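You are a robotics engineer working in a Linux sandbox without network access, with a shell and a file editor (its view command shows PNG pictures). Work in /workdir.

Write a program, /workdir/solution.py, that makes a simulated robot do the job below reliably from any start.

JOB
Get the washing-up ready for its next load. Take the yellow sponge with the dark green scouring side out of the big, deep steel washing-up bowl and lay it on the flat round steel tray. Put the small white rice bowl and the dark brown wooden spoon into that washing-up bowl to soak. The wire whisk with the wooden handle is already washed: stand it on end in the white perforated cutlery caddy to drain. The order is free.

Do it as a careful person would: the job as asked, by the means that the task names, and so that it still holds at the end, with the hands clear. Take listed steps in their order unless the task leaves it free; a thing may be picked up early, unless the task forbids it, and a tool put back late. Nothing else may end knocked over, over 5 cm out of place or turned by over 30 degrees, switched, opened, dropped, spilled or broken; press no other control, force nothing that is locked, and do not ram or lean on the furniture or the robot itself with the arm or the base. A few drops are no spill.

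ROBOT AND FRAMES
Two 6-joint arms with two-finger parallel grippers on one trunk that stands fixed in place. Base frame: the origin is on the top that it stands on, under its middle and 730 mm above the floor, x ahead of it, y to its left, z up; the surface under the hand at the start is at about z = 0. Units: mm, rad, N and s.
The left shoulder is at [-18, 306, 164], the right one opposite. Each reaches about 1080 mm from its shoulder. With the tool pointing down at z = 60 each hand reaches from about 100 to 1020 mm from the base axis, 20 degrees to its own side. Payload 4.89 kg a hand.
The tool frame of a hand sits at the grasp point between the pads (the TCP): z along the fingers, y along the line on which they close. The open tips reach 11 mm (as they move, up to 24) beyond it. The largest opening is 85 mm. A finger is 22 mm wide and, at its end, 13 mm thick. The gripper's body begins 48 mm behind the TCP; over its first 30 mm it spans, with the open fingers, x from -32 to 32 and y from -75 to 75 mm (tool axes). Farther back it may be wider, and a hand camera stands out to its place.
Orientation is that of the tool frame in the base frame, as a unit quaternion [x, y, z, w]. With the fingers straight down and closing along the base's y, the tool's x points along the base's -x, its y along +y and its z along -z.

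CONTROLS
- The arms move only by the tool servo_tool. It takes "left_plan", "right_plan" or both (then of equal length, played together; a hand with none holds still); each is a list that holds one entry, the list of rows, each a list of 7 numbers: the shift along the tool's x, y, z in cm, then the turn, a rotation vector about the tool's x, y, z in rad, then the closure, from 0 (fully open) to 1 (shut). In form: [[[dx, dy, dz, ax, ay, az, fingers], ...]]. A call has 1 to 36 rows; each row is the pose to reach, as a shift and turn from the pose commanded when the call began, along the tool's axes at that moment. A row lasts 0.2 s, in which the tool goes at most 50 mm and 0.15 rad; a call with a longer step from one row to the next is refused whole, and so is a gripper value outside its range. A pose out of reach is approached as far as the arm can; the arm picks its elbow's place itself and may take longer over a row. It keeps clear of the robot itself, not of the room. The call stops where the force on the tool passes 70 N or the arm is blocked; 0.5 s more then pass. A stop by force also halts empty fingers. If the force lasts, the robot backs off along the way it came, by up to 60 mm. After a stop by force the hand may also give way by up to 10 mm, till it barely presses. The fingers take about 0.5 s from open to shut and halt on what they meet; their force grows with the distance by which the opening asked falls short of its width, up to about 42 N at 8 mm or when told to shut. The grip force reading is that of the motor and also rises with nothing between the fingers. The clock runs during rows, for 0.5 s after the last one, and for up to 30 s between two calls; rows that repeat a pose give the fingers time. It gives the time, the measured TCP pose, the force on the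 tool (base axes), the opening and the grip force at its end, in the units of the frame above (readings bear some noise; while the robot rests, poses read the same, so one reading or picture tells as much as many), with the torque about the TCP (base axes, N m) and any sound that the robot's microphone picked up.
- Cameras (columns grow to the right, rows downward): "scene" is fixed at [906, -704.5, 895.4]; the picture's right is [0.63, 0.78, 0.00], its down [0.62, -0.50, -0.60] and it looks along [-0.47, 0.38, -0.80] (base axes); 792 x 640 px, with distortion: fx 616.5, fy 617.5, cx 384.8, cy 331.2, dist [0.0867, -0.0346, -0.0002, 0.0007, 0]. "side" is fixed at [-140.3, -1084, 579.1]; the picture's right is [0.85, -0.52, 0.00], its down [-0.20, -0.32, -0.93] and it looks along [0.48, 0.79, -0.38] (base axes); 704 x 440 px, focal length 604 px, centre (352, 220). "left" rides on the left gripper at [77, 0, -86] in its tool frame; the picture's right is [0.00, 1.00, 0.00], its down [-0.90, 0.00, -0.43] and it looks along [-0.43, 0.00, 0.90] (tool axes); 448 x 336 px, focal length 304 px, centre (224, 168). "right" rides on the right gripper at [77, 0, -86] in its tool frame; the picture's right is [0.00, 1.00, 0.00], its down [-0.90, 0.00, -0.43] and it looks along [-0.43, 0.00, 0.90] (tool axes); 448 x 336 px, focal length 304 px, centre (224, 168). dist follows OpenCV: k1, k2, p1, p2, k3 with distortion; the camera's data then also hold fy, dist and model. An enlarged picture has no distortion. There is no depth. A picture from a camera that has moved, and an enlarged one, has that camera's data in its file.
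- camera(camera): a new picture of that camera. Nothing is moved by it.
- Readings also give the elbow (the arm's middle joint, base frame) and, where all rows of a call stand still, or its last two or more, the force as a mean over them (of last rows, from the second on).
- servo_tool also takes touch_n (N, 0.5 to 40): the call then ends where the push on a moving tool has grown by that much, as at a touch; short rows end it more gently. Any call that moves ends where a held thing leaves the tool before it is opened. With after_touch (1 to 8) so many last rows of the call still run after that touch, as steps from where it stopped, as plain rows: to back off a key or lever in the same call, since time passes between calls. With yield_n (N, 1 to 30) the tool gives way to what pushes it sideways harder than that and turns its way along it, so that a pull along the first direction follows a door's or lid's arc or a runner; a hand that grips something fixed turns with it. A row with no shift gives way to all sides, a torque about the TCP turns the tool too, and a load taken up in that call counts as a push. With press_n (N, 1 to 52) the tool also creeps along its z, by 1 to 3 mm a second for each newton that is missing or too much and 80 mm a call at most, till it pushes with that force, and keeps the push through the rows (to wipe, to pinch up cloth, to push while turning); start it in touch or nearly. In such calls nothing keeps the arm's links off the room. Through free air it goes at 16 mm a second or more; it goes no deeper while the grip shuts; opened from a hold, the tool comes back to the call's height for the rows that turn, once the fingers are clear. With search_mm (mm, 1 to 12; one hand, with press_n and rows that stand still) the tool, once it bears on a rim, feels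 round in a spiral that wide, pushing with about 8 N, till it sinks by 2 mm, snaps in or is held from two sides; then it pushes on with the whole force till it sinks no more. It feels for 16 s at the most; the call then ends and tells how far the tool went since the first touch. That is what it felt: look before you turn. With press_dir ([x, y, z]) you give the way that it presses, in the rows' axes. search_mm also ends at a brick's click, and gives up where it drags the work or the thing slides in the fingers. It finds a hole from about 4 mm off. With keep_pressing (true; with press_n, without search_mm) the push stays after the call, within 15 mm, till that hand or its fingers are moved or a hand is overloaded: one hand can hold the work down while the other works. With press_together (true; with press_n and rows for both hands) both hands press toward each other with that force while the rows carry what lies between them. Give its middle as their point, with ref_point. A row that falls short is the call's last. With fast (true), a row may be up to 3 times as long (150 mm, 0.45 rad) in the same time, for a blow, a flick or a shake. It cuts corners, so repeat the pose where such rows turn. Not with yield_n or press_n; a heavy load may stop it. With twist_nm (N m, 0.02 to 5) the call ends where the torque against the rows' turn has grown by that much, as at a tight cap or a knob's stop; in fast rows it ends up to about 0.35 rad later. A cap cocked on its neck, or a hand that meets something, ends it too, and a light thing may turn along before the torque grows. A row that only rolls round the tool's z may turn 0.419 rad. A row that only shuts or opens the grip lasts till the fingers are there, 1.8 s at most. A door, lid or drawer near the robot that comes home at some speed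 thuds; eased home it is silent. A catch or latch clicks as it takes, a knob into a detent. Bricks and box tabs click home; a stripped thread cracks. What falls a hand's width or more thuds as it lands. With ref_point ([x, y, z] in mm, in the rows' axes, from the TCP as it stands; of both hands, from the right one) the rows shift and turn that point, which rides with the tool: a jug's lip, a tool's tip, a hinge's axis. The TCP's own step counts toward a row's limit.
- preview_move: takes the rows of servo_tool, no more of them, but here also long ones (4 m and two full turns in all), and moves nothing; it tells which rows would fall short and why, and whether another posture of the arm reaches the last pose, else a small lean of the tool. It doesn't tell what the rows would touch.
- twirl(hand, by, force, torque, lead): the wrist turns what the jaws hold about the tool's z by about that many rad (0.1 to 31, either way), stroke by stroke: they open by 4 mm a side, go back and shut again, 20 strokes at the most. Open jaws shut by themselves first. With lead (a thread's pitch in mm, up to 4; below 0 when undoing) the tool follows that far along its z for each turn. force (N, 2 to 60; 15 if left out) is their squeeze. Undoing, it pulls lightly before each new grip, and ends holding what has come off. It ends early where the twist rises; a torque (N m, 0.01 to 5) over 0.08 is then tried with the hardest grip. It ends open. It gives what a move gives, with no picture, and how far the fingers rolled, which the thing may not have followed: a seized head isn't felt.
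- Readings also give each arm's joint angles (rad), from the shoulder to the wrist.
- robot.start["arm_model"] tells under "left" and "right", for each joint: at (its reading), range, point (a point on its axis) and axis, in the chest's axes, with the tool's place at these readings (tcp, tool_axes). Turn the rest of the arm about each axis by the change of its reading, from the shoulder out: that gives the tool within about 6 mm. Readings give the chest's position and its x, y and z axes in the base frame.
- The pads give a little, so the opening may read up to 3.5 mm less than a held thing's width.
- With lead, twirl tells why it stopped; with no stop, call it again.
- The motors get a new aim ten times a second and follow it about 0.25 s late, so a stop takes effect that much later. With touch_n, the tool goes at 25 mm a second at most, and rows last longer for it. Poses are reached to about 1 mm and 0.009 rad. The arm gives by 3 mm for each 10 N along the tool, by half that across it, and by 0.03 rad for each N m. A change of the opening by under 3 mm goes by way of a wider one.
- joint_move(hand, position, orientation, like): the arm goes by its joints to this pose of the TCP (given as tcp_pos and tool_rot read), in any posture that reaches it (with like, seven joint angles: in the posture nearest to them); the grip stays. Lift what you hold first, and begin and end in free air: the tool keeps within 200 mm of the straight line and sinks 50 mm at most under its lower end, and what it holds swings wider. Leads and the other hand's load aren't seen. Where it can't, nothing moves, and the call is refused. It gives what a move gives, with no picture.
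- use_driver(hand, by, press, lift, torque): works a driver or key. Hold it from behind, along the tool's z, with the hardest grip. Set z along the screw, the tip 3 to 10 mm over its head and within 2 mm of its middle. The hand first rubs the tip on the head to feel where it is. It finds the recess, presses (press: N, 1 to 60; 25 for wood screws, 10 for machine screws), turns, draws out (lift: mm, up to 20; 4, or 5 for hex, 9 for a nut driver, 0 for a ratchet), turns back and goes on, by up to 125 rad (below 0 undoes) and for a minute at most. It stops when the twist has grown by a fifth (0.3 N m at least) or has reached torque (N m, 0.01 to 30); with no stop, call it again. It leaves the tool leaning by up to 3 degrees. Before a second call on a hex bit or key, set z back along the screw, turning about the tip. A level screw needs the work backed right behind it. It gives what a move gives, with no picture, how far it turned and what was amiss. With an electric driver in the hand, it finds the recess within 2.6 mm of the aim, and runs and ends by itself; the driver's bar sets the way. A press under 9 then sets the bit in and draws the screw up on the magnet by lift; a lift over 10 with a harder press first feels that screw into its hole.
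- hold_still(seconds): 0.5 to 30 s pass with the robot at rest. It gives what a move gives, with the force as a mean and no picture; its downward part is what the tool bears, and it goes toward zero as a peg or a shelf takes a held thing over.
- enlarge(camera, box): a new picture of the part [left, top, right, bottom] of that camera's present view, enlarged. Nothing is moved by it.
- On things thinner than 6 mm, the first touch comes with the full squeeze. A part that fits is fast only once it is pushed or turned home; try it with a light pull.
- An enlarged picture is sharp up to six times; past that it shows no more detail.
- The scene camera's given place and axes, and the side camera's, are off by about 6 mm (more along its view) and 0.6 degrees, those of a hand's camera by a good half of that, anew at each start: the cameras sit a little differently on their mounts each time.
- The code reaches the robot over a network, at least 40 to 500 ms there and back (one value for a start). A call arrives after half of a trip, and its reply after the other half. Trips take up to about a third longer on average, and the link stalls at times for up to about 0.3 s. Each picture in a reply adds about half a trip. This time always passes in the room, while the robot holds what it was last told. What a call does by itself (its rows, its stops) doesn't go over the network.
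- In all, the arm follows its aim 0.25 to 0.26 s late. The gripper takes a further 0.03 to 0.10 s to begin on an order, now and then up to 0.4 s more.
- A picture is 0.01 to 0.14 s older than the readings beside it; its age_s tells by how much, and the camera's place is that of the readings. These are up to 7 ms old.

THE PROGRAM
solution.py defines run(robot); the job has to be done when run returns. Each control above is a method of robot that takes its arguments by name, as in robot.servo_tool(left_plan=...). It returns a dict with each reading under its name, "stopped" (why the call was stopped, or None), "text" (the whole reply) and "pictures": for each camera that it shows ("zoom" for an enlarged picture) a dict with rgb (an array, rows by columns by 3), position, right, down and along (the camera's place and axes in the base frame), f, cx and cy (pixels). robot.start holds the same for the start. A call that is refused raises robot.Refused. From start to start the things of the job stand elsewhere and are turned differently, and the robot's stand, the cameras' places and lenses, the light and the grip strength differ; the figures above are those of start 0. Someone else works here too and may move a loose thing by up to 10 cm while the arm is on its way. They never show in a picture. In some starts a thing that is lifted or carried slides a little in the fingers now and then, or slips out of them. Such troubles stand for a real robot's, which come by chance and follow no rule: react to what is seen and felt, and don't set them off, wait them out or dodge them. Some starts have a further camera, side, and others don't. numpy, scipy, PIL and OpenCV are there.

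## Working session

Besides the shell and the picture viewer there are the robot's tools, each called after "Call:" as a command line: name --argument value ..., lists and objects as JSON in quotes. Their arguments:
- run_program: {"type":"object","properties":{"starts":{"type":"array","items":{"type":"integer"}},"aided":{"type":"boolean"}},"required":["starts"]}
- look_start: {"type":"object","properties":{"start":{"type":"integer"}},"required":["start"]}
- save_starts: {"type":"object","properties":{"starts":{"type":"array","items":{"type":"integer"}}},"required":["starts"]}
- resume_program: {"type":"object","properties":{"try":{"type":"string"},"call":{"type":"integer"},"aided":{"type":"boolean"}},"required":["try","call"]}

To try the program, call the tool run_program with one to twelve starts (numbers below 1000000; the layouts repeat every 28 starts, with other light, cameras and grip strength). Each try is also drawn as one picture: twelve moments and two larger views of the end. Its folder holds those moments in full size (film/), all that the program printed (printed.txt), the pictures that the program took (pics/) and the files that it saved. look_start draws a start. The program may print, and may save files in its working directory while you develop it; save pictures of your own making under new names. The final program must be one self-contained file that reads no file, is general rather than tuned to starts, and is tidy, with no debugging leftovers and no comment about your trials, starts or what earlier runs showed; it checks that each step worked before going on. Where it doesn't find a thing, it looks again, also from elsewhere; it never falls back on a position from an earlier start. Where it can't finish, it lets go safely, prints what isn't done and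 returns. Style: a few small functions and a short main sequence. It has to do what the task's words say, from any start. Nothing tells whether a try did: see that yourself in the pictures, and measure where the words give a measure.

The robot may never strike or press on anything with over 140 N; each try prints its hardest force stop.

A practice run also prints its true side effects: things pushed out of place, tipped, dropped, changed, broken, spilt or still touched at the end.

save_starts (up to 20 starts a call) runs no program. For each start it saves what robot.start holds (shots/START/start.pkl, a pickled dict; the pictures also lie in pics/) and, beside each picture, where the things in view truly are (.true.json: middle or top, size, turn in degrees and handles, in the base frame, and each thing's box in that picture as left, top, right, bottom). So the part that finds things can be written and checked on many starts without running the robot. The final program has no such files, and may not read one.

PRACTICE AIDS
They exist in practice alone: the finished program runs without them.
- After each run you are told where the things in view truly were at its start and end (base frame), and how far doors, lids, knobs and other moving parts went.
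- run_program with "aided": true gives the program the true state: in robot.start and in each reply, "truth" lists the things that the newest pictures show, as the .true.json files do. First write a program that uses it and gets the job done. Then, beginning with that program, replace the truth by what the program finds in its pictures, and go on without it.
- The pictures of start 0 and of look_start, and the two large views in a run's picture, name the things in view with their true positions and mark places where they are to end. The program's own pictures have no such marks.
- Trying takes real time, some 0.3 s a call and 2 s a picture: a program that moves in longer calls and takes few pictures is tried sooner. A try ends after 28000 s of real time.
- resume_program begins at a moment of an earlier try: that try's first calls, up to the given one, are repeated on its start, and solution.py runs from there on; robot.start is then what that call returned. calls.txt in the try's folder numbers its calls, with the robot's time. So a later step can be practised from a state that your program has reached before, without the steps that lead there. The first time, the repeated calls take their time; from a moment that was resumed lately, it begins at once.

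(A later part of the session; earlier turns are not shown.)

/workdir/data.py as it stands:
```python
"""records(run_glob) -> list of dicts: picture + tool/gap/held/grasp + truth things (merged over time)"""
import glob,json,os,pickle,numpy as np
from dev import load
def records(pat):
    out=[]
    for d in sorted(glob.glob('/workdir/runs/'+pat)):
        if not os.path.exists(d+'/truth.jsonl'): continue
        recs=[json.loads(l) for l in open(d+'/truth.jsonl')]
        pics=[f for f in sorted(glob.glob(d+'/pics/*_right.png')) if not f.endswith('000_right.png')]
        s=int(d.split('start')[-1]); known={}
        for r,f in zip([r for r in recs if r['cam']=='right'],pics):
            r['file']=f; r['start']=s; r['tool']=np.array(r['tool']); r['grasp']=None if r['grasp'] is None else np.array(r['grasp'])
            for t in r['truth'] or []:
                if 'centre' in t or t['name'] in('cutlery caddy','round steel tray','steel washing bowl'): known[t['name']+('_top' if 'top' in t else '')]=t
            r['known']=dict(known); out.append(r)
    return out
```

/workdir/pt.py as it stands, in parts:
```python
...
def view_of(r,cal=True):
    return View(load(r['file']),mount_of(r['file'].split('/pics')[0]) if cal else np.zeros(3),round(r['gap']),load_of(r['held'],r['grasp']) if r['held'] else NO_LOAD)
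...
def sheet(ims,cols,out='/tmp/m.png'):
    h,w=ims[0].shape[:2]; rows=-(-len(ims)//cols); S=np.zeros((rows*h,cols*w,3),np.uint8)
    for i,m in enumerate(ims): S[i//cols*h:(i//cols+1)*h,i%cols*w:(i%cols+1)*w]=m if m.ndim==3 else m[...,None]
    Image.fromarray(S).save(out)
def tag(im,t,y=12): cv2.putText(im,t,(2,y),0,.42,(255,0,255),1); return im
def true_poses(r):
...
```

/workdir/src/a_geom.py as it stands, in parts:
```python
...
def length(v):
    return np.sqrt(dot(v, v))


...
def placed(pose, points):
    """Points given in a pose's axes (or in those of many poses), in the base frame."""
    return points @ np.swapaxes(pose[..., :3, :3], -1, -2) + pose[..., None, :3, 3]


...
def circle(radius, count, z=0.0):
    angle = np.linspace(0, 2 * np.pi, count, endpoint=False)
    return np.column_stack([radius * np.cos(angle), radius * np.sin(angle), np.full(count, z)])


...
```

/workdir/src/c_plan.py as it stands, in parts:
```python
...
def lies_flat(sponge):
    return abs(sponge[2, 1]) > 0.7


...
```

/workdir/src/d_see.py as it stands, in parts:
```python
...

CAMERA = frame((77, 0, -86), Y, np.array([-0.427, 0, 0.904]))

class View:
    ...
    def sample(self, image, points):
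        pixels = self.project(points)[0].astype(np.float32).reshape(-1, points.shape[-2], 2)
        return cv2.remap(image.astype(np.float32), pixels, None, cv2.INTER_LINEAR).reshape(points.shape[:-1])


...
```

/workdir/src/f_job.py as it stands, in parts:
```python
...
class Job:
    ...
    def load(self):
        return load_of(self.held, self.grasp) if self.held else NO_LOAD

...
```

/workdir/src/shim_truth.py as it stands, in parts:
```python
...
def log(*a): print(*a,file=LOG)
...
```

```bash
cd /workdir && sed -i 's/np.array(\[-0.427, 0, 0.904\])/np.array([-0.43, 0, 0.902])/' src/d_see.py && rm -f runs/*/mount.npy
python3 - <<'E'
from pt import *
np.set_printoptions(suppress=True,precision=2,linewidth=150)
R=records('017_*')+records('014_*')[::2]
acc={}
for r in R:
    if r['tool'][2,2]>-0.7: continue
    t=true_poses(r); v=view_of(r); L=np.log(cv2.GaussianBlur(v.rgb,(0,0),.6)+.1); red=L[...,0]-L[...,1]; yel=L[...,1]-L[...,2]
    for name,zs in (('spoon',(20,50,80,110,140)),('head',(170,180,188)),('whisk',(20,40,60,75))):
        k='spoon' if name=='head' else name
        if k not in t or r['held']==k: continue
        c=t[k][:3,3]+t[k][:3,2]*100
        if c[2]>15: continue
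        P=placed(t[k],np.array([[(0,y,z) for y in range(-6,7)] for z in zs]))
        if v.sample(v.open,P).min()<.9: continue
        a,b,g=v.sample(red,P),v.sample(yel,P),v.sample(v.rgb[...,1],P); i=a.argmax(1); n=np.arange(len(zs))
        wet=length(c-t['basin'][:3,3])<140
        acc.setdefault((name,'wet' if wet else 'far' if v.eye[2]>400 else 'near'),[]).append(np.median([a[n,i],b[n,i],g[n,i]],1))
    if 'sponge' in t and r['held']!='sponge':
        P=placed(t['sponge'],np.array([[(x,0,36) for x in(-30,-10,10,30)]])) if not lies_flat(t['sponge']) else placed(t['sponge'],np.array([[(x,8,0) for x in(-30,-10,10,30)]]))
        if v.sample(v.open,P).min()>.9: acc.setdefault(('sponge','flat' if lies_flat(t['sponge']) else 'up'),[]).append(np.median([v.sample(m,P)[0] for m in(red,yel,v.rgb[...,1])],1))
    P=placed(t['cup'],circle(24,8,111)[None])
    if v.sample(v.open,P).min()>.9: acc.setdefault(('cup',''),[]).append(np.median([v.sample(m,P)[0] for m in(red,yel,v.rgb[...,1])],1))
for k in sorted(acc):
    A=np.array(acc[k]); print(k,len(A),*['%s %s'%(n,np.percentile(A[:,i],[2,10,50,90,98])) for i,n in enumerate(('red','yel','G'))])
ims=[]
for r in [r for r in records('014_*') if r['tool'][2,2]<-.7 and not r['held'] and true_poses(r)['spoon'][2,3]>6 and 430<load(r['file'])['position'][2]<450][:8]:
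    v=view_of(r); L=np.log(cv2.GaussianBlur(v.rgb,(0,0),.8)+.1); red=L[...,0]-L[...,1]
    ims+=[tag(load(r['file'])['rgb'],r['file'][14:]),np.clip(60+red*1200,0,255).astype(np.uint8)]
sheet(ims,4)
E
```

```text
('cup', '') 18 red [0.04 0.06 0.07 0.08 0.08] yel [0.69 1.55 1.78 1.96 2.01] G [0.52 0.55 0.61 0.74 1.  ]
('head', 'far') 63 red [0.24 0.29 0.4  0.48 0.51] yel [0.04 0.05 0.08 0.12 0.14] G [0.12 0.13 0.16 0.24 0.29]
('head', 'near') 40 red [0.24 0.29 0.42 0.49 0.54] yel [0.04 0.05 0.09 0.13 0.15] G [0.12 0.13 0.16 0.24 0.27]
('head', 'wet') 37 red [0.01 0.02 0.05 0.06 0.07] yel [-0.04 -0.03 -0.02 -0.    0.04] G [0.45 0.55 0.71 0.83 1.05]
('sponge', 'flat') 28 red [-0.37 -0.36 -0.34 -0.32 -0.31] yel [0.13 0.13 0.15 0.16 0.17] G [0.35 0.38 0.4  0.44 0.45]
('sponge', 'up') 39 red [-0.1  -0.03 -0.01  0.01  0.02] yel [0.36 0.45 0.59 0.73 0.76] G [0.74 1.1  1.25 2.03 2.14]
('spoon', 'far') 54 red [0.02 0.24 0.34 0.41 0.46] yel [0.03 0.04 0.07 0.1  0.13] G [0.19 0.21 0.27 0.38 0.41]
('spoon', 'near') 29 red [0.35 0.36 0.46 0.5  0.51] yel [0.06 0.07 0.12 0.14 0.15] G [0.19 0.2  0.23 0.25 0.3 ]
('spoon', 'wet') 18 red [0.03 0.05 0.09 0.11 0.11] yel [-0.04 -0.02 -0.01 -0.    0.  ] G [0.52 0.54 0.74 0.78 0.8 ]
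('whisk', 'far') 50 red [0.37 0.38 0.4  0.42 0.42] yel [0.31 0.34 0.39 0.42 0.44] G [0.42 0.44 0.5  0.56 0.58]
('whisk', 'near') 23 red [0.41 0.41 0.42 0.44 0.45] yel [0.4  0.42 0.45 0.47 0.48] G [0.39 0.43 0.46 0.52 0.56]
```

View /tmp/m.png

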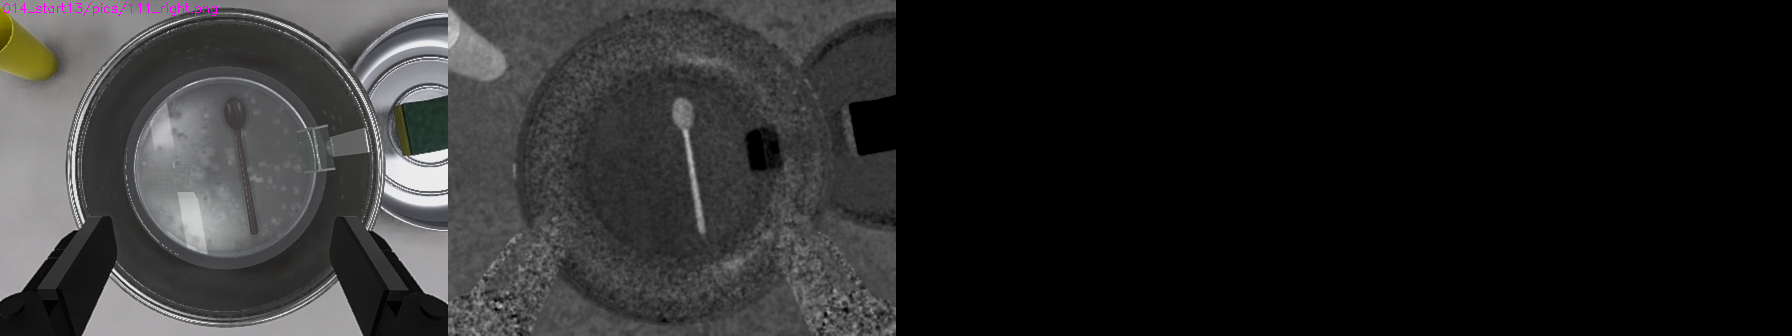

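```bash
cd /workdir; ls -la . src; wc -l src/*.py; cat build.py
```

```text
.:
total 112
drwxr-xr-x  8 agent agent  4096 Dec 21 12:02 .
drwxr-xr-x 22 root  root   4096 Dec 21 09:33 ..
-rw-r--r--  1 agent agent   130 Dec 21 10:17 build.py
-rw-r--r--  1 agent agent   980 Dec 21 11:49 data.py
-rw-r--r--  1 agent agent  1843 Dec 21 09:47 dev.py
-rwxr-xr-x  1 agent agent   203 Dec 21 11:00 ll.sh
-rw-r--r--  1 agent agent   724 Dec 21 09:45 mont.py
drwxr-xr-x  4 agent agent  4096 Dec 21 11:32 old
drwxr-xr-x  2 agent agent  4096 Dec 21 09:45 pics
-rwxr-xr-x  1 agent agent   289 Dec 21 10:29 pl.sh
-rw-r--r--  1 agent agent  2924 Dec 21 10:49 plantest.py
-rw-r--r--  1 agent agent  2305 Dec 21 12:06 pt.py
-rw-r--r--  1 agent agent  1647 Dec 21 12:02 rimtest.py
drwxr-xr-x 53 agent agent  4096 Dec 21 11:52 runs
drwxr-xr-x 30 agent agent  4096 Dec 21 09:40 shots
-rw-r--r--  1 agent agent 30752 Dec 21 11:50 solution.py
drwxr-xr-x  2 agent agent  4096 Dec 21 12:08 src
drwxr-xr-x  3 agent agent  4096 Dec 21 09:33 start0
-rw-r--r--  1 agent agent   688 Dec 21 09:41 summ.py
-rw-r--r--  1 agent agent   886 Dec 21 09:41 summ2.py

src:
total 72
drwxr-xr-x 2 agent agent 4096 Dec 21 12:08 .
drwxr-xr-x 8 agent agent 4096 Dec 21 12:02 ..
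-rw-r--r-- 1 agent agent 4355 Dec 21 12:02 a_geom.py
-rw-r--r-- 1 agent agent 8724 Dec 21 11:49 b_arm.py
-rw-r--r-- 1 agent agent 5724 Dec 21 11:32 c_plan.py
-rw-r--r-- 1 agent agent 5800 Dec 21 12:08 d_see.py
-rw-r--r-- 1 agent agent 2108 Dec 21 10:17 e_hand.py
-rw-r--r-- 1 agent agent  300 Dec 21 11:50 exp.py
-rw-r--r-- 1 agent agent 2242 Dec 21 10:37 exp_prev.py
-rw-r--r-- 1 agent agent 5986 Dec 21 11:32 f_job.py
-rw-r--r-- 1 agent agent 3050 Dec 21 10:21 shim_phys.py
-rw-r--r-- 1 agent agent 3702 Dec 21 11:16 shim_truth.py
  119 src/a_geom.py
  155 src/b_arm.py
  118 src/c_plan.py
  104 src/d_see.py
   52 src/e_hand.py
    7 src/exp.py
   37 src/exp_prev.py
  145 src/f_job.py
   50 src/shim_phys.py
   53 src/shim_truth.py
  840 total
import sys
parts=sys.argv[1:]
open('/workdir/solution.py','w').write(''.join(open(f'/workdir/src/{p}.py').read() for p in parts))
```

```bash
cd /workdir; cat src/a_geom.py src/b_arm.py
```

```text
"""Get the washing-up ready: sponge onto the tray, spoon and rice bowl into the basin, whisk into the caddy.

The right hand does the work. It finds each thing in its pictures, chooses a grasp and a resting place that keep
the arm clear of everything else, and looks again afterwards. Units are mm, rad and N; poses are 4 x 4 matrices.
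"""
from functools import cache
from itertools import product

import cv2
import numpy as np
from scipy.fft import fft2, ifft2
from scipy.optimize import least_squares
from scipy.spatial.transform import Rotation

X, Y, Z = np.eye(3)
DESTINATION = {'sponge': 'tray', 'whisk': 'caddy', 'spoon': 'basin', 'bowl': 'basin'}


class Retry(Exception):
    """A step did not go as planned; the things have to be looked at again."""


# ---------------------------------------------------------------- geometry

def frame(origin, x=X, z=Z):
    """The pose at origin with this z axis and its x axis as near to x as can be."""
    z = unit(z)
    y = unit(np.cross(z, x))
    pose = np.eye(4)
    pose[:3] = np.column_stack([np.cross(y, z), y, z, origin])
    return pose


def shift(x=0.0, y=0.0, z=0.0):
    pose = np.eye(4)
    pose[:3, 3] = x, y, z
    return pose


def turn(axis, degrees):
    pose = np.eye(4)
    pose[:3, :3] = cv2.Rodrigues(axis * np.radians(degrees))[0]
    return pose


def length(v):
    return np.sqrt(dot(v, v))


def unit(v):
    return v / (length(v)[..., None] + 1e-12)


def dot(a, b):
    return np.einsum('...i,...i', a, b)


def placed(pose, points):
    """Points given in a pose's axes (or in those of many poses), in the base frame."""
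    return points @ np.swapaxes(pose[..., :3, :3], -1, -2) + pose[..., None, :3, 3]


def segment_distance(points, a, b):
    along = np.clip(dot(points - a, b - a) / dot(b - a, b - a), 0, 1)
    return length(points - a - along[..., None] * (b - a))


def circle(radius, count, z=0.0):
    angle = np.linspace(0, 2 * np.pi, count, endpoint=False)
    return np.column_stack([radius * np.cos(angle), radius * np.sin(angle), np.full(count, z)])


# ---------------------------------------------------------------- the shapes of the things

# Each shape is a profile of (radius, z) swept round the z axis, or round a core of half these sizes in x and y.
# Vessels stand on their z = 0 and leave out their floors. The basin's step makes room for a fitting on its wall,
# the caddy's ledge for its hook. The spoon and the whisk run along z from the end of the handle, with x up.
PROFILES = {
    'basin': [(110, 20), (110, 72), (141, 72), (152, 139), (167, 139), (167, 130), (156, 128), (131, 3)],
    'tray': [(122, 12), (142, 41), (149, 41), (135, 12)],
    'caddy': [(3, 3), (4, 107), (18, 107), (10, 103), (7, 3)],
    'bowl': [(30, 0), (33, 9), (50, 24), (62, 44), (68, 61), (63, 61), (46, 27)],
    'spoon': [(5, 0), (4, 150), (13, 168), (13, 186), (4, 200)],
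    'whisk': [(7, 0), (9, 45), (7, 85), (3, 86), (3, 104), (10, 140), (9, 178)],
    'sponge': [(-4, -36), (12, -36), (12, 36), (-4, 36)],
}
CORES = {'caddy': (30, 30), 'sponge': (46, 4)}
BORDER = 250


@cache
def distance_table(name):
    drawing = np.ones((3 * BORDER, 3 * BORDER), np.uint8)
    cv2.polylines(drawing, [np.array(PROFILES[name], np.int32) + BORDER], False, 0)
    return cv2.distanceTransform(drawing, cv2.DIST_L2, cv2.DIST_MASK_PRECISE)


def radius_round(points, core):
    out = np.abs(points) - core
    return length(np.maximum(out, 0)) + np.minimum(np.maximum(out[..., 0], out[..., 1]), 0)


def distance_to(name, pose, points):
    """How far points are from the surface of a thing."""
    local = (points - pose[:3, 3]) @ pose[:3, :3]
    radius = radius_round(local[..., :2], CORES.get(name, 0))
    row, column = (np.clip(value + BORDER + 0.5, 0, 3 * BORDER - 1).astype(int) for value in (local[..., 2], radius))
    return distance_table(name)[row, column]


@cache
def balls_of(name):
    """Balls (x, y, z, radius) that cover a thing that can be carried."""
    radius, z = np.transpose(PROFILES[name])
    if name == 'bowl':
        return np.array([(*point, 4) for r, h in zip(radius[1:5], z[1:5]) for point in circle(r - 3, 20, h - 3)])
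    if name == 'sponge':
        return np.array([(x, 0, h, 15) for x, h in product(range(-44, 45, 22), (-22, 0, 22))])
    return np.array([(0, 0, h, np.interp(h, z, radius)) for h in np.linspace(5, z[-1] - 7, 22)])


# ---------------------------------------------------------------- the right arm and the room it needs

SHOULDER = np.array([60.0, -420.0, 164.0])
UPPER_ARM, FOREARM, SIDEWAYS, WRIST, HAND = 425.0, 392.0, 134.0, 100.0, 242.0
JOINT_LOW = np.array([-2.0, -0.85, 0.35, -1.05, 0.45, -2.95])
JOINT_HIGH = np.array([2.4, 1.85, 2.78, 4.6, 2.7, 2.95])
MAST = [(0 * Z, 35 * Z, 56), (95 * (Z - X), 95 * Z + 55 * X, 40), (100 * Z, 1000 * Z - 210 * X, 24)]
COMPASS = circle(1, 16)
NO_LOAD = np.zeros((0, 4))


def headings(angle):
    zero = np.zeros_like(angle)
    return np.stack([np.cos(angle), np.sin(angle), zero], -1), np.stack([-np.sin(angle), np.cos(angle), zero], -1)


def joints_of(poses):
    """The six joint angles for tool poses, elbow up; NaN where a pose is out of reach."""
    x, z = poses[..., :3, 0], poses[..., :3, 2]
    wrist = poses[..., :3, 3] - HAND * z - SHOULDER
    with np.errstate(invalid='ignore'):
        pan = np.arctan2(wrist[..., 1], wrist[..., 0]) - np.arcsin(SIDEWAYS / length(wrist[..., :2]))
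        ahead, side = headings(pan)
        link = unit(np.cross(z, side))
        out, up = dot(wrist - WRIST * link, ahead), (wrist - WRIST * link)[..., 2]
        bend = np.arccos((out ** 2 + up ** 2 - UPPER_ARM ** 2 - FOREARM ** 2) / (2 * UPPER_ARM * FOREARM))
        lift = np.arctan2(out, up) - np.arctan2(FOREARM * np.sin(bend), UPPER_ARM + FOREARM * np.cos(bend))
        pitch = lift + bend - np.arctan2(-link[..., 2], dot(link, ahead))
        roll = np.arctan2(dot(x, np.cross(link, z)), -dot(x, link))
        return np.stack([pan, lift, bend, pitch, np.arccos(dot(z, side)), roll], -1)


def skeleton(joints):
    """For rows of joint angles: the shoulder's axis, the elbow, the forearm's end, the wrist link and the tool."""
    lift, bend, pitch, swing, roll = joints.T[1:, :, None]
    ahead, side = headings(joints[:, 0])
    elbow = SHOULDER + UPPER_ARM * (np.sin(lift) * ahead + np.cos(lift) * Z)
    end = elbow + FOREARM * (np.sin(lift + bend) * ahead + np.cos(lift + bend) * Z)
    link = np.cos(lift + bend - pitch) * ahead - np.sin(lift + bend - pitch) * Z
    z = np.cos(swing) * side + np.sin(swing) * np.cross(side, link)
    x = np.sin(roll) * np.cross(link, z) - np.cos(roll) * link
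    tool = np.tile(np.eye(4), (len(joints), 1, 1))
    tool[:, :3] = np.stack([x, np.cross(z, x), z, end + SIDEWAYS * side + WRIST * link + HAND * z], -1)
    return side, elbow, end, link, tool


def own_links(side, elbow):
    """The arm's base, shoulder and upper arm as (end, end, radius)."""
    return [(SHOULDER * (1, 1, 0), SHOULDER, 75), (SHOULDER, SHOULDER + 145 * side, 65),
            (SHOULDER + 138 * side, elbow + 138 * side, 55)]


def tip_reach(gap):
    """How far the fingertips stand beyond the TCP at this opening."""
    return np.sqrt(57 ** 2 - (gap / 2 - 5) ** 2) - 33


@cache
def hand_balls(gap):
    """Balls (x, y, z, radius) in the tool's axes that cover the hand; the first twelve are the pads."""
    tip = tip_reach(gap)
    pads = [(x, s * (gap / 2 + 6.5), tip - back, 6.5) for s, x, back in product((-1, 1), (-5, 5), (6, 18, 30))]
    knuckles = [(0, s * (gap / 2 + 17), tip - 52, 15) for s in (-1, 1)]
    links = [(x, s * (69 - k), -43 - 9 * k, 8) for s, x, k in product((-1, 1), (-6, 6), range(6))]
    body = [(0, 0, -72, 27), (0, -18, -82, 28), (0, 18, -82, 28), (0, 0, -95, 37), (0, -48, -88, 14), (0, 48, -88, 14),
            (-42, 0, -100, 24), (81, 0, -101, 23), (55, 0, -118, 15)]
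    wrist = [(0, 0, -back, 42 if back < 200 else 47) for back in range(122, 273, 25)]
    return np.array(pads + knuckles + links + body + wrist)


def straight(a, b, step=40.0):
    """Poses from a (left out) to b along a line, in steps that a row may take."""
    twist = Rotation.from_matrix(a[:3, :3].T @ b[:3, :3]).as_rotvec()
    count = int(max(length(b[:3, 3] - a[:3, 3]) / step, length(twist) / 0.12)) + 1
    share = np.linspace(0, 1, count + 1)[1:, None]
    poses = np.tile(np.eye(4), (count, 1, 1))
    poses[:, :3, :3] = a[:3, :3] @ Rotation.from_rotvec(share * twist).as_matrix()
    poses[:, :3, 3] = a[:3, 3] + share * (b[:3, 3] - a[:3, 3])
    return poses


def swung(a, b):
    """Poses from a (left out) to b with the joints turning evenly, in steps that a row may take."""
    ends = joints_of(np.array([a, b]))
    if np.isnan(ends).any():
        return straight(a, b)
    poses = skeleton(np.linspace(*ends, 301))[-1]
    turns = Rotation.from_matrix(np.swapaxes(poses[:-1, :3, :3], 1, 2) @ poses[1:, :3, :3]).magnitude()
    rows = np.cumsum(np.maximum(length(np.diff(poses[:, :3, 3], axis=0)) / 36, turns / 0.11))
    return poses[1:][np.minimum(np.searchsorted(rows, np.linspace(0, rows[-1], int(rows[-1]) + 2)[1:]), 299)]


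def lowest(poses, load=NO_LOAD):
    """The height of the lowest point of the hand and its load."""
    balls = np.vstack([hand_balls(40), load])
    return (placed(poses, balls[:, :3])[..., 2] - balls[:, 3]).min(axis=-1)


class Room:
    """What the arm has to keep clear of: the things, save the one that it is handling, and the robot itself."""

    def __init__(self, things, handled=None):
        self.things = {name: pose for name, pose in things.items() if name != handled}
        extents = [COMPASS @ SHOULDER + 100, COMPASS @ Z + 50]
        for name, pose in things.items():
            radius, z = np.transpose(PROFILES[name])
            extents += list(placed(pose, np.outer(z, Z)) @ COMPASS.T + radius[:, None] + max(CORES.get(name, [0])))
        self.extent = np.max(extents, axis=0)
        self.middle = 2 * (self.extent @ COMPASS)[:2] / len(COMPASS)

    def clutter_height(self, points):
        """How high other things may stand: the farther outside the area that the job's things take up, the higher."""
        outside = (points @ COMPASS.T - self.extent).max(axis=-1)
        return np.interp(outside, (40, 100, 180, 260), (0, 130, 150, 300))

    def margins(self, poses, gap, load):
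        """For each tool pose, the free distances of the arm and of its load (balls in the tool's axes) from each
        thing, from the table and from the robot; -99 where the pose is out of reach."""
        joints = joints_of(poses.reshape(-1, 4, 4))
        reached = np.all((joints > JOINT_LOW) & (joints < JOINT_HIGH), axis=1)
        side, elbow, end, link, tool = (part[:, None] for part in skeleton(joints[reached]))
        hand, steps = hand_balls(gap), np.linspace(0, 1, 5)[:, None]
        arm = np.concatenate([placed(tool[:, 0], hand[:, :3]), end + (175 * steps - 20) * side,
                              end + SIDEWAYS * side + (80 * steps - 30) * link], axis=1)
        radii, fore = np.r_[hand[:, 3], np.full(10, 47)], len(hand) - 4
        margins = [(arm[..., 2] - radii - self.clutter_height(arm))[:, 12:],
                   segment_distance(arm[:, :fore], elbow, end) - radii[:fore] - 55,
                   segment_distance(elbow + steps * (end - elbow), *MAST[-1][:2]) - 100]
        for points, sizes, respect in ((arm, radii, 22), (placed(tool[:, 0], load[:, :3]), load[:, 3], 0)):
            margins += [distance_to(name, pose, points) - sizes for name, pose in self.things.items()]
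            margins += [segment_distance(points, a, b) - sizes - radius - respect for a, b, radius in own_links(side, elbow)]
            margins += [segment_distance(points, a, b) - sizes - radius for a, b, radius in MAST]
        free = np.full((len(joints), len(margins)), -99.0)
        free[reached] = np.column_stack([margin.min(axis=1, initial=99) for margin in margins])
        return free.reshape(*poses.shape[:-2], -1)

    def cost(self, path, gap, load=NO_LOAD):
        """What it costs to pass things so closely along a path of poses (or of stacks of poses)."""
        free = self.margins(np.asarray(path), gap, load).min(axis=0)
        return np.where(free < 2, np.inf, 0.2 * np.maximum(18 - free, 0) ** 2).sum(axis=-1)

    def route(self, start, goal, gap, load=NO_LOAD):
        """The lowest clear way between two poses in free air."""
        middle = frame((480, -330, 380), -X, -Z)
        rises = sorted(product((0, 50, 110, 200), repeat=2), key=sum)
        needed = np.minimum(self.margins(np.array([start, goal]), gap, load).min(axis=0) - 4, 12)
        floor = min(lowest(start, load), lowest(goal, load), 200) - 15
        for detour, (up, down) in product(([], [middle]), rises):
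            stops = [shift(z=up) @ start, *detour, shift(z=down) @ goal]
            way = np.concatenate([straight(start, stops[0]), *map(swung, stops, stops[1:]), straight(stops[-1], goal)])
            if np.all(self.margins(way, gap, load) >= needed) and lowest(way, load).min() > floor:
                return way
        raise Retry('no clear way for the arm')
```

```bash
cd /workdir; cat src/c_plan.py src/d_see.py
```

```text
# ---------------------------------------------------------------- how to take a thing and where to put it

FLOOR = 3.0
CARRY_HEIGHT = 165.0
HALF_THICKNESS = {'spoon': 3.0, 'whisk': 8.5}


def lies_flat(sponge):
    return abs(sponge[2, 1]) > 0.7


def stick_grasps(name, places, pitches, rolls, gap):
    """Pinches across a lying spoon or whisk, with the fingertips just above what it lies on."""
    for along, pitch, roll, spin in product(places, pitches, rolls, (0, 180)):
        tool = (shift(z=along) @ turn(Z, roll) @ turn(Y, pitch) @ frame(np.zeros(3), Z, -X) @ turn(Z, spin)
                @ shift(z=6 - tip_reach(gap)))
        tips = placed(tool, hand_balls(gap)[:12, :3])[:, 0].min() - 6.5
        yield shift(x=1 - HALF_THICKNESS[name] - tips) @ tool, gap, places[along] + pitches[pitch] + 3 * abs(roll)


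def grasps_of(name, pose):
    """Grasps as (tool pose in the thing's axes, opening, cost)."""
    if name == 'spoon':
        return stick_grasps(name, {115: 0, 95: 2, 135: 2, 75: 8, 55: 16, 35: 26, 20: 36},
                            {0: 0, -12: 6, 12: 6, -24: 16, 24: 16, -36: 32, 36: 32}, (0,), 28)
    if name == 'whisk':
        return stick_grasps(name, {140: 0, 130: 3, 152: 3},
                            {-35: 0, -45: 4, -25: 5, -15: 14, 0: 30}, (0,), 36)
    if name == 'bowl':
        return ((turn(Z, angle) @ shift(61, 0, 47) @ turn(Y, lean) @ frame(np.zeros(3), Y, -Z) @ turn(Z, spin)
                 @ shift(z=-12), 36, abs(lean - 10))
                for angle, lean, spin in product(range(0, 360, 15), (10, 2, 22), (0, 180)))
    top, gap = (frame((0, 0, 0), X, -Y * np.sign(pose[2, 1])), 85) if lies_flat(pose) else (frame((0, 0, 39), X, -Z), 60)
    return ((shift(x=along) @ top @ turn(Z, spin) @ turn(Y, pitch), gap, abs(along) / 2 + abs(pitch))
            for along, pitch, spin in product((0, -12, 12, -24, 24), (0, -15, 15), (0, 180)))


def resting_places(name, things):
    """Places as (pose of the thing as it is let go, cost)."""
    vessel = shift(z=FLOOR) @ things[DESTINATION[name]]
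    for yaw in range(0, 360, 15):
        there = vessel @ turn(Z, yaw)
        if name == 'spoon':
            for (aside, cost), side, pitch in product(((28, 0), (42, 12), (14, 30)), (-1, 1), (0, -12, 12, -24)):
                yield (there @ shift(0, side * aside, 3 + 95 * abs(np.sin(np.radians(pitch)))) @ turn(Y, -pitch)
                       @ frame((-100, 0, 0), Z, X), cost + abs(pitch))
        elif name == 'bowl':
            for aside, spin in product((34, 24), range(0, 360, 20)):
                yield there @ shift(x=aside) @ turn(Z, spin), 34 - aside
        elif name == 'whisk':
            yield there, 0
        elif name == 'sponge' and lies_flat(things[name]):
            yield there @ shift(z=16) @ turn(X, 90 * np.sign(things[name][2, 1])), 0
        elif name == 'sponge':
            for side in (-1, 1):
                yield there @ shift(y=35 * side) @ turn(X, 50 * side) @ shift(y=16 * side, z=36), 0


def seated(name, tool, grasp):
    """Where the hand lets go. The whisk's foot skids if it falls at all, so it is first leant into its corner."""
    if name != 'xwhisk':
        return tool
    return shift(*33 * unit((tool @ np.linalg.inv(grasp))[:3, 2] * (-1, -1, 0))) @ tool


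def withdrawn(name, tool):
    """Where the open hand goes before it rises. It turns upright to let a leaning sponge slide off the finger."""
    if name == 'sponge' and abs(tool[2, 1]) > 0.5:
        side = np.sign(tool[2, 1])
        return tool @ shift(0, -12 * side, -8) @ turn(X, 30 * side)
    return tool @ shift(z=-45) if name == 'whisk' else tool


def raised(tool, load=NO_LOAD):
    """The pose above this one (or above each of many) at which the hand and its load pass over everything."""
    high = tool.copy()
    high[..., 2, 3] += np.maximum(CARRY_HEIGHT - lowest(tool, load), 20)
    return high


def way_up(tool, load=NO_LOAD):
    return np.linspace(tool, raised(tool, load), 10)


def load_of(name, grasp):
    balls = balls_of(name)
    return np.column_stack([placed(np.linalg.inv(grasp), balls[:, :3]), balls[:, 3]])


def best_place(name, things, grasp, gap, start):
    """The cheapest place for the thing in this grasp, as (cost, tool pose)."""
    poses, costs = map(np.array, zip(*resting_places(name, things)))
    room, tools, load = Room(things, name), poses @ grasp, load_of(name, grasp)
    costs = costs + 3 * np.nan_to_num(np.abs(joints_of(tools) - joints_of(start))[:, 3:].sum(axis=1))
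    costs += 0.04 * length((tools @ shift(z=-HAND))[:, :2, 3] - room.middle)
    few = np.argsort(costs + room.cost([tools], gap, load))[:16]
    ends = np.array([seated(name, tool, grasp) for tool in tools[few]])
    leaving = np.concatenate([[ends], way_up(np.array([withdrawn(name, end) for end in ends]))])
    costs = costs[few] + room.cost(way_up(tools[few], load), gap, load) + room.cost(leaving, gap) / 2
    return costs.min(), tools[few[np.argmin(costs)]]


def choose_grasp(name, things):
    """The cheapest grasp from which the thing can also be put down, as (cost, grasp, opening)."""
    room, options = Room(things, name), []
    for grasp, gap, cost in grasps_of(name, things[name]):
        options.append((cost + room.cost(way_up(things[name] @ grasp, load_of(name, grasp)), gap), grasp, gap))
    options = sorted((option for option in options if option[0] < np.inf), key=lambda option: option[0])
    best = (np.inf, None, None)
    for rank, (cost, grasp, gap) in enumerate(options[:30]):
        if rank >= 6 and best[0] < np.inf:
            break
        total = cost + best_place(name, things, grasp, gap, things[name] @ grasp)[0]
        if total < best[0]:
            best = (total, grasp, gap)
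    return best


# ---------------------------------------------------------------- finding the things in a picture

CAMERA = frame((77, 0, -86), Y, np.array([-0.43, 0, 0.902]))


class View:
    """A picture from the hand, with its colours taken relative to the table's."""

    def __init__(self, picture, mount_error, gap, load):
        given = frame(np.array(picture['position']), np.array(picture['right']), np.array(picture['along']))
        self.tool, self.axes, self.focal = given @ np.linalg.inv(CAMERA), given[:3, :3].T, picture['f']
        self.eye = given[:3, 3] + self.tool[:3, :3] @ mount_error
        hiding = hiding_balls(self.tool, gap, load)
        self.middle = np.array([picture['cx'], picture['cy']]) - 0.5
        rgb = picture['rgb'].astype(np.float32)
        pixels = (np.dstack(np.indices(rgb.shape[:2])[::-1]) - self.middle) / self.focal
        self.rays = unit(np.dstack([pixels, np.ones(rgb.shape[:2])]) @ self.axes)
        self.open = np.ones(rgb.shape[:2], bool)
        for centre, radius in zip(hiding[:, :3] - self.eye, hiding[:, 3]):
            if length(centre) > radius + 20:
                self.open &= self.rays @ centre < np.sqrt(dot(centre, centre) - radius ** 2)
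        grey = self.open & (np.ptp(rgb, axis=2) < 0.2 * rgb[..., 1])
        self.rgb = rgb / (np.median(rgb[grey], axis=0) if grey.any() else np.float32(150))

    def project(self, points):
        """Pixels, and how many pixels a millimetre spans there."""
        local = (points - self.eye) @ self.axes.T
        scale = self.focal / np.maximum(local[..., 2], 1)
        return self.middle + local[..., :2] * scale[..., None], scale

    def on_level(self, rays, height):
        return self.eye + rays * (height - self.eye[2]) / np.minimum(rays[..., 2:], -0.05)

    def from_above(self, image, height):
        """An image of this view as a map of the area at this height."""
        lens = np.array([[self.focal, 0, self.middle[0]], [0, self.focal, self.middle[1]], Z])
        grid = np.column_stack([CELL * X, CELL * Y, np.r_[AREA[0, 0], height] - self.eye])
        return cv2.warpPerspective(image.astype(np.float32), lens @ self.axes @ grid, AREA.shape[1::-1],
                                   flags=cv2.INTER_LINEAR | cv2.WARP_INVERSE_MAP)

    def sample(self, image, points):
        pixels = self.project(points)[0].astype(np.float32).reshape(-1, points.shape[-2], 2)
        return cv2.remap(image.astype(np.float32), pixels, None, cv2.INTER_LINEAR).reshape(points.shape[:-1])


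def hiding_balls(tool, gap, load):
    """Balls (base frame) that cover what the camera sees of the robot and its load."""
    tip = tip_reach(gap)
    fingers = [(x, s * (gap / 2 + 5 + 0.3 * back), tip - 4 - back, 9 + 0.2 * back)
               for s, x, back in product((-1, 1), (-7, 0, 7), range(0, 60, 6))]
    carried = np.vstack([fingers, hand_balls(gap)[12:29] + (0, 0, 0, 6), load + (0, 0, 0, 8)])
    side, elbow = (part[0] for part in skeleton(joints_of(tool[None]))[:2])
    body = [(*point, radius) for a, b, radius in MAST + own_links(side, elbow) for point in np.linspace(a, b, int(length(b - a) / radius * 2) + 2)]
    return np.vstack([np.column_stack([placed(tool, carried[:, :3]), carried[:, 3]]), body])


# The vessels' outlines: for each height, the radii of the edges there, below 0 where it gets darker outward.
RIMS = {'basin': {137: (146, 154, -160, 164)}, 'tray': {40: (-132, 140, -147), 4: (-51, 56, -93)}, 'caddy': {106: (3, -11)},
        'bowl': {60: (63.5, -68)}, 'jug': {3: (-38, 42), 144: (59,)}}
CELL = 2.0
AREA = np.dstack(np.meshgrid(CELL * np.arange(576) - 200, CELL * np.arange(640) - 860))


def slopes(image, faint):
    """The slope at each pixel as a complex number, with all clear edges counting the same."""
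    slope = cv2.Sobel(image, cv2.CV_32F, 1, 0) + np.complex64(1j) * cv2.Sobel(image, cv2.CV_32F, 0, 1)
    return slope / np.hypot(np.abs(slope), np.float32(faint))


@cache
def rim_spectrum(name, height, yaw):
    cells = np.fft.ifftshift(AREA - AREA[len(AREA) // 2, AREA.shape[1] // 2], axes=(0, 1))
    radius = radius_round(cells @ turn(Z, yaw)[:2, :2], CORES.get(name, 0)).astype(np.float32)
    weight = sum(np.sign(edge) * np.exp(-((radius - abs(edge)) / 1.6) ** 2) for edge in RIMS[name][height])
    return fft2((slopes(radius, 0.1) * weight / np.abs(weight).sum()).astype(np.complex64)).conj()


def rim_scores(view, name):
    yaws = range(0, 90, 6) if name in CORES else [0]
    spectra = 0
    for height in RIMS[name]:
        blur = max(0.3 * CELL * view.focal / max(view.eye[2] - height, 60), 0.4)
        level = view.from_above(cv2.GaussianBlur(np.log(view.rgb.mean(axis=2) + 0.2), (0, 0), blur), height)
        plain = view.from_above(view.open & (np.ptp(view.rgb, axis=2) < 0.3), height)
        edges = fft2(slopes(level, FAINT) * (cv2.blur(plain, (3, 3)) > 0.99))
        spectra += edges * np.array([rim_spectrum(name, height, yaw) for yaw in yaws])
    return ifft2(spectra).real / len(RIMS[name]), yaws
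FAINT = 0.15


MOUNT_ERRORS = np.array(list(product(range(-13, 14), repeat=3)))


def mount_scores(view):
    """How well each offset of the camera from its given place fits the edges of the open pads."""
    edges = [((9, 42.5, 11), (-9, 42.5, 11), -Y), ((-11, 42.5, 8), (-11, 42.5, -22), -Y),
             ((11, 44, 11), (11, 48, 11), Z), ((11, 44, 8), (11, 44, -22), Y)]
    bright, dark = (np.vstack([(np.linspace(a, b, 8) + side * 0.7 * across) * (1, finger, 1)
                               for (a, b, across), finger in product(edges, (-1, 1))]) for side in (1, -1))
    image = np.log(cv2.GaussianBlur(view.rgb.mean(axis=2), (0, 0), 0.8) + 0.1)
    step = np.subtract(*(view.sample(image, placed(view.tool, points - MOUNT_ERRORS[:, None])) for points in (bright, dark)))
    return np.tanh(2 * step).sum(axis=1)
```

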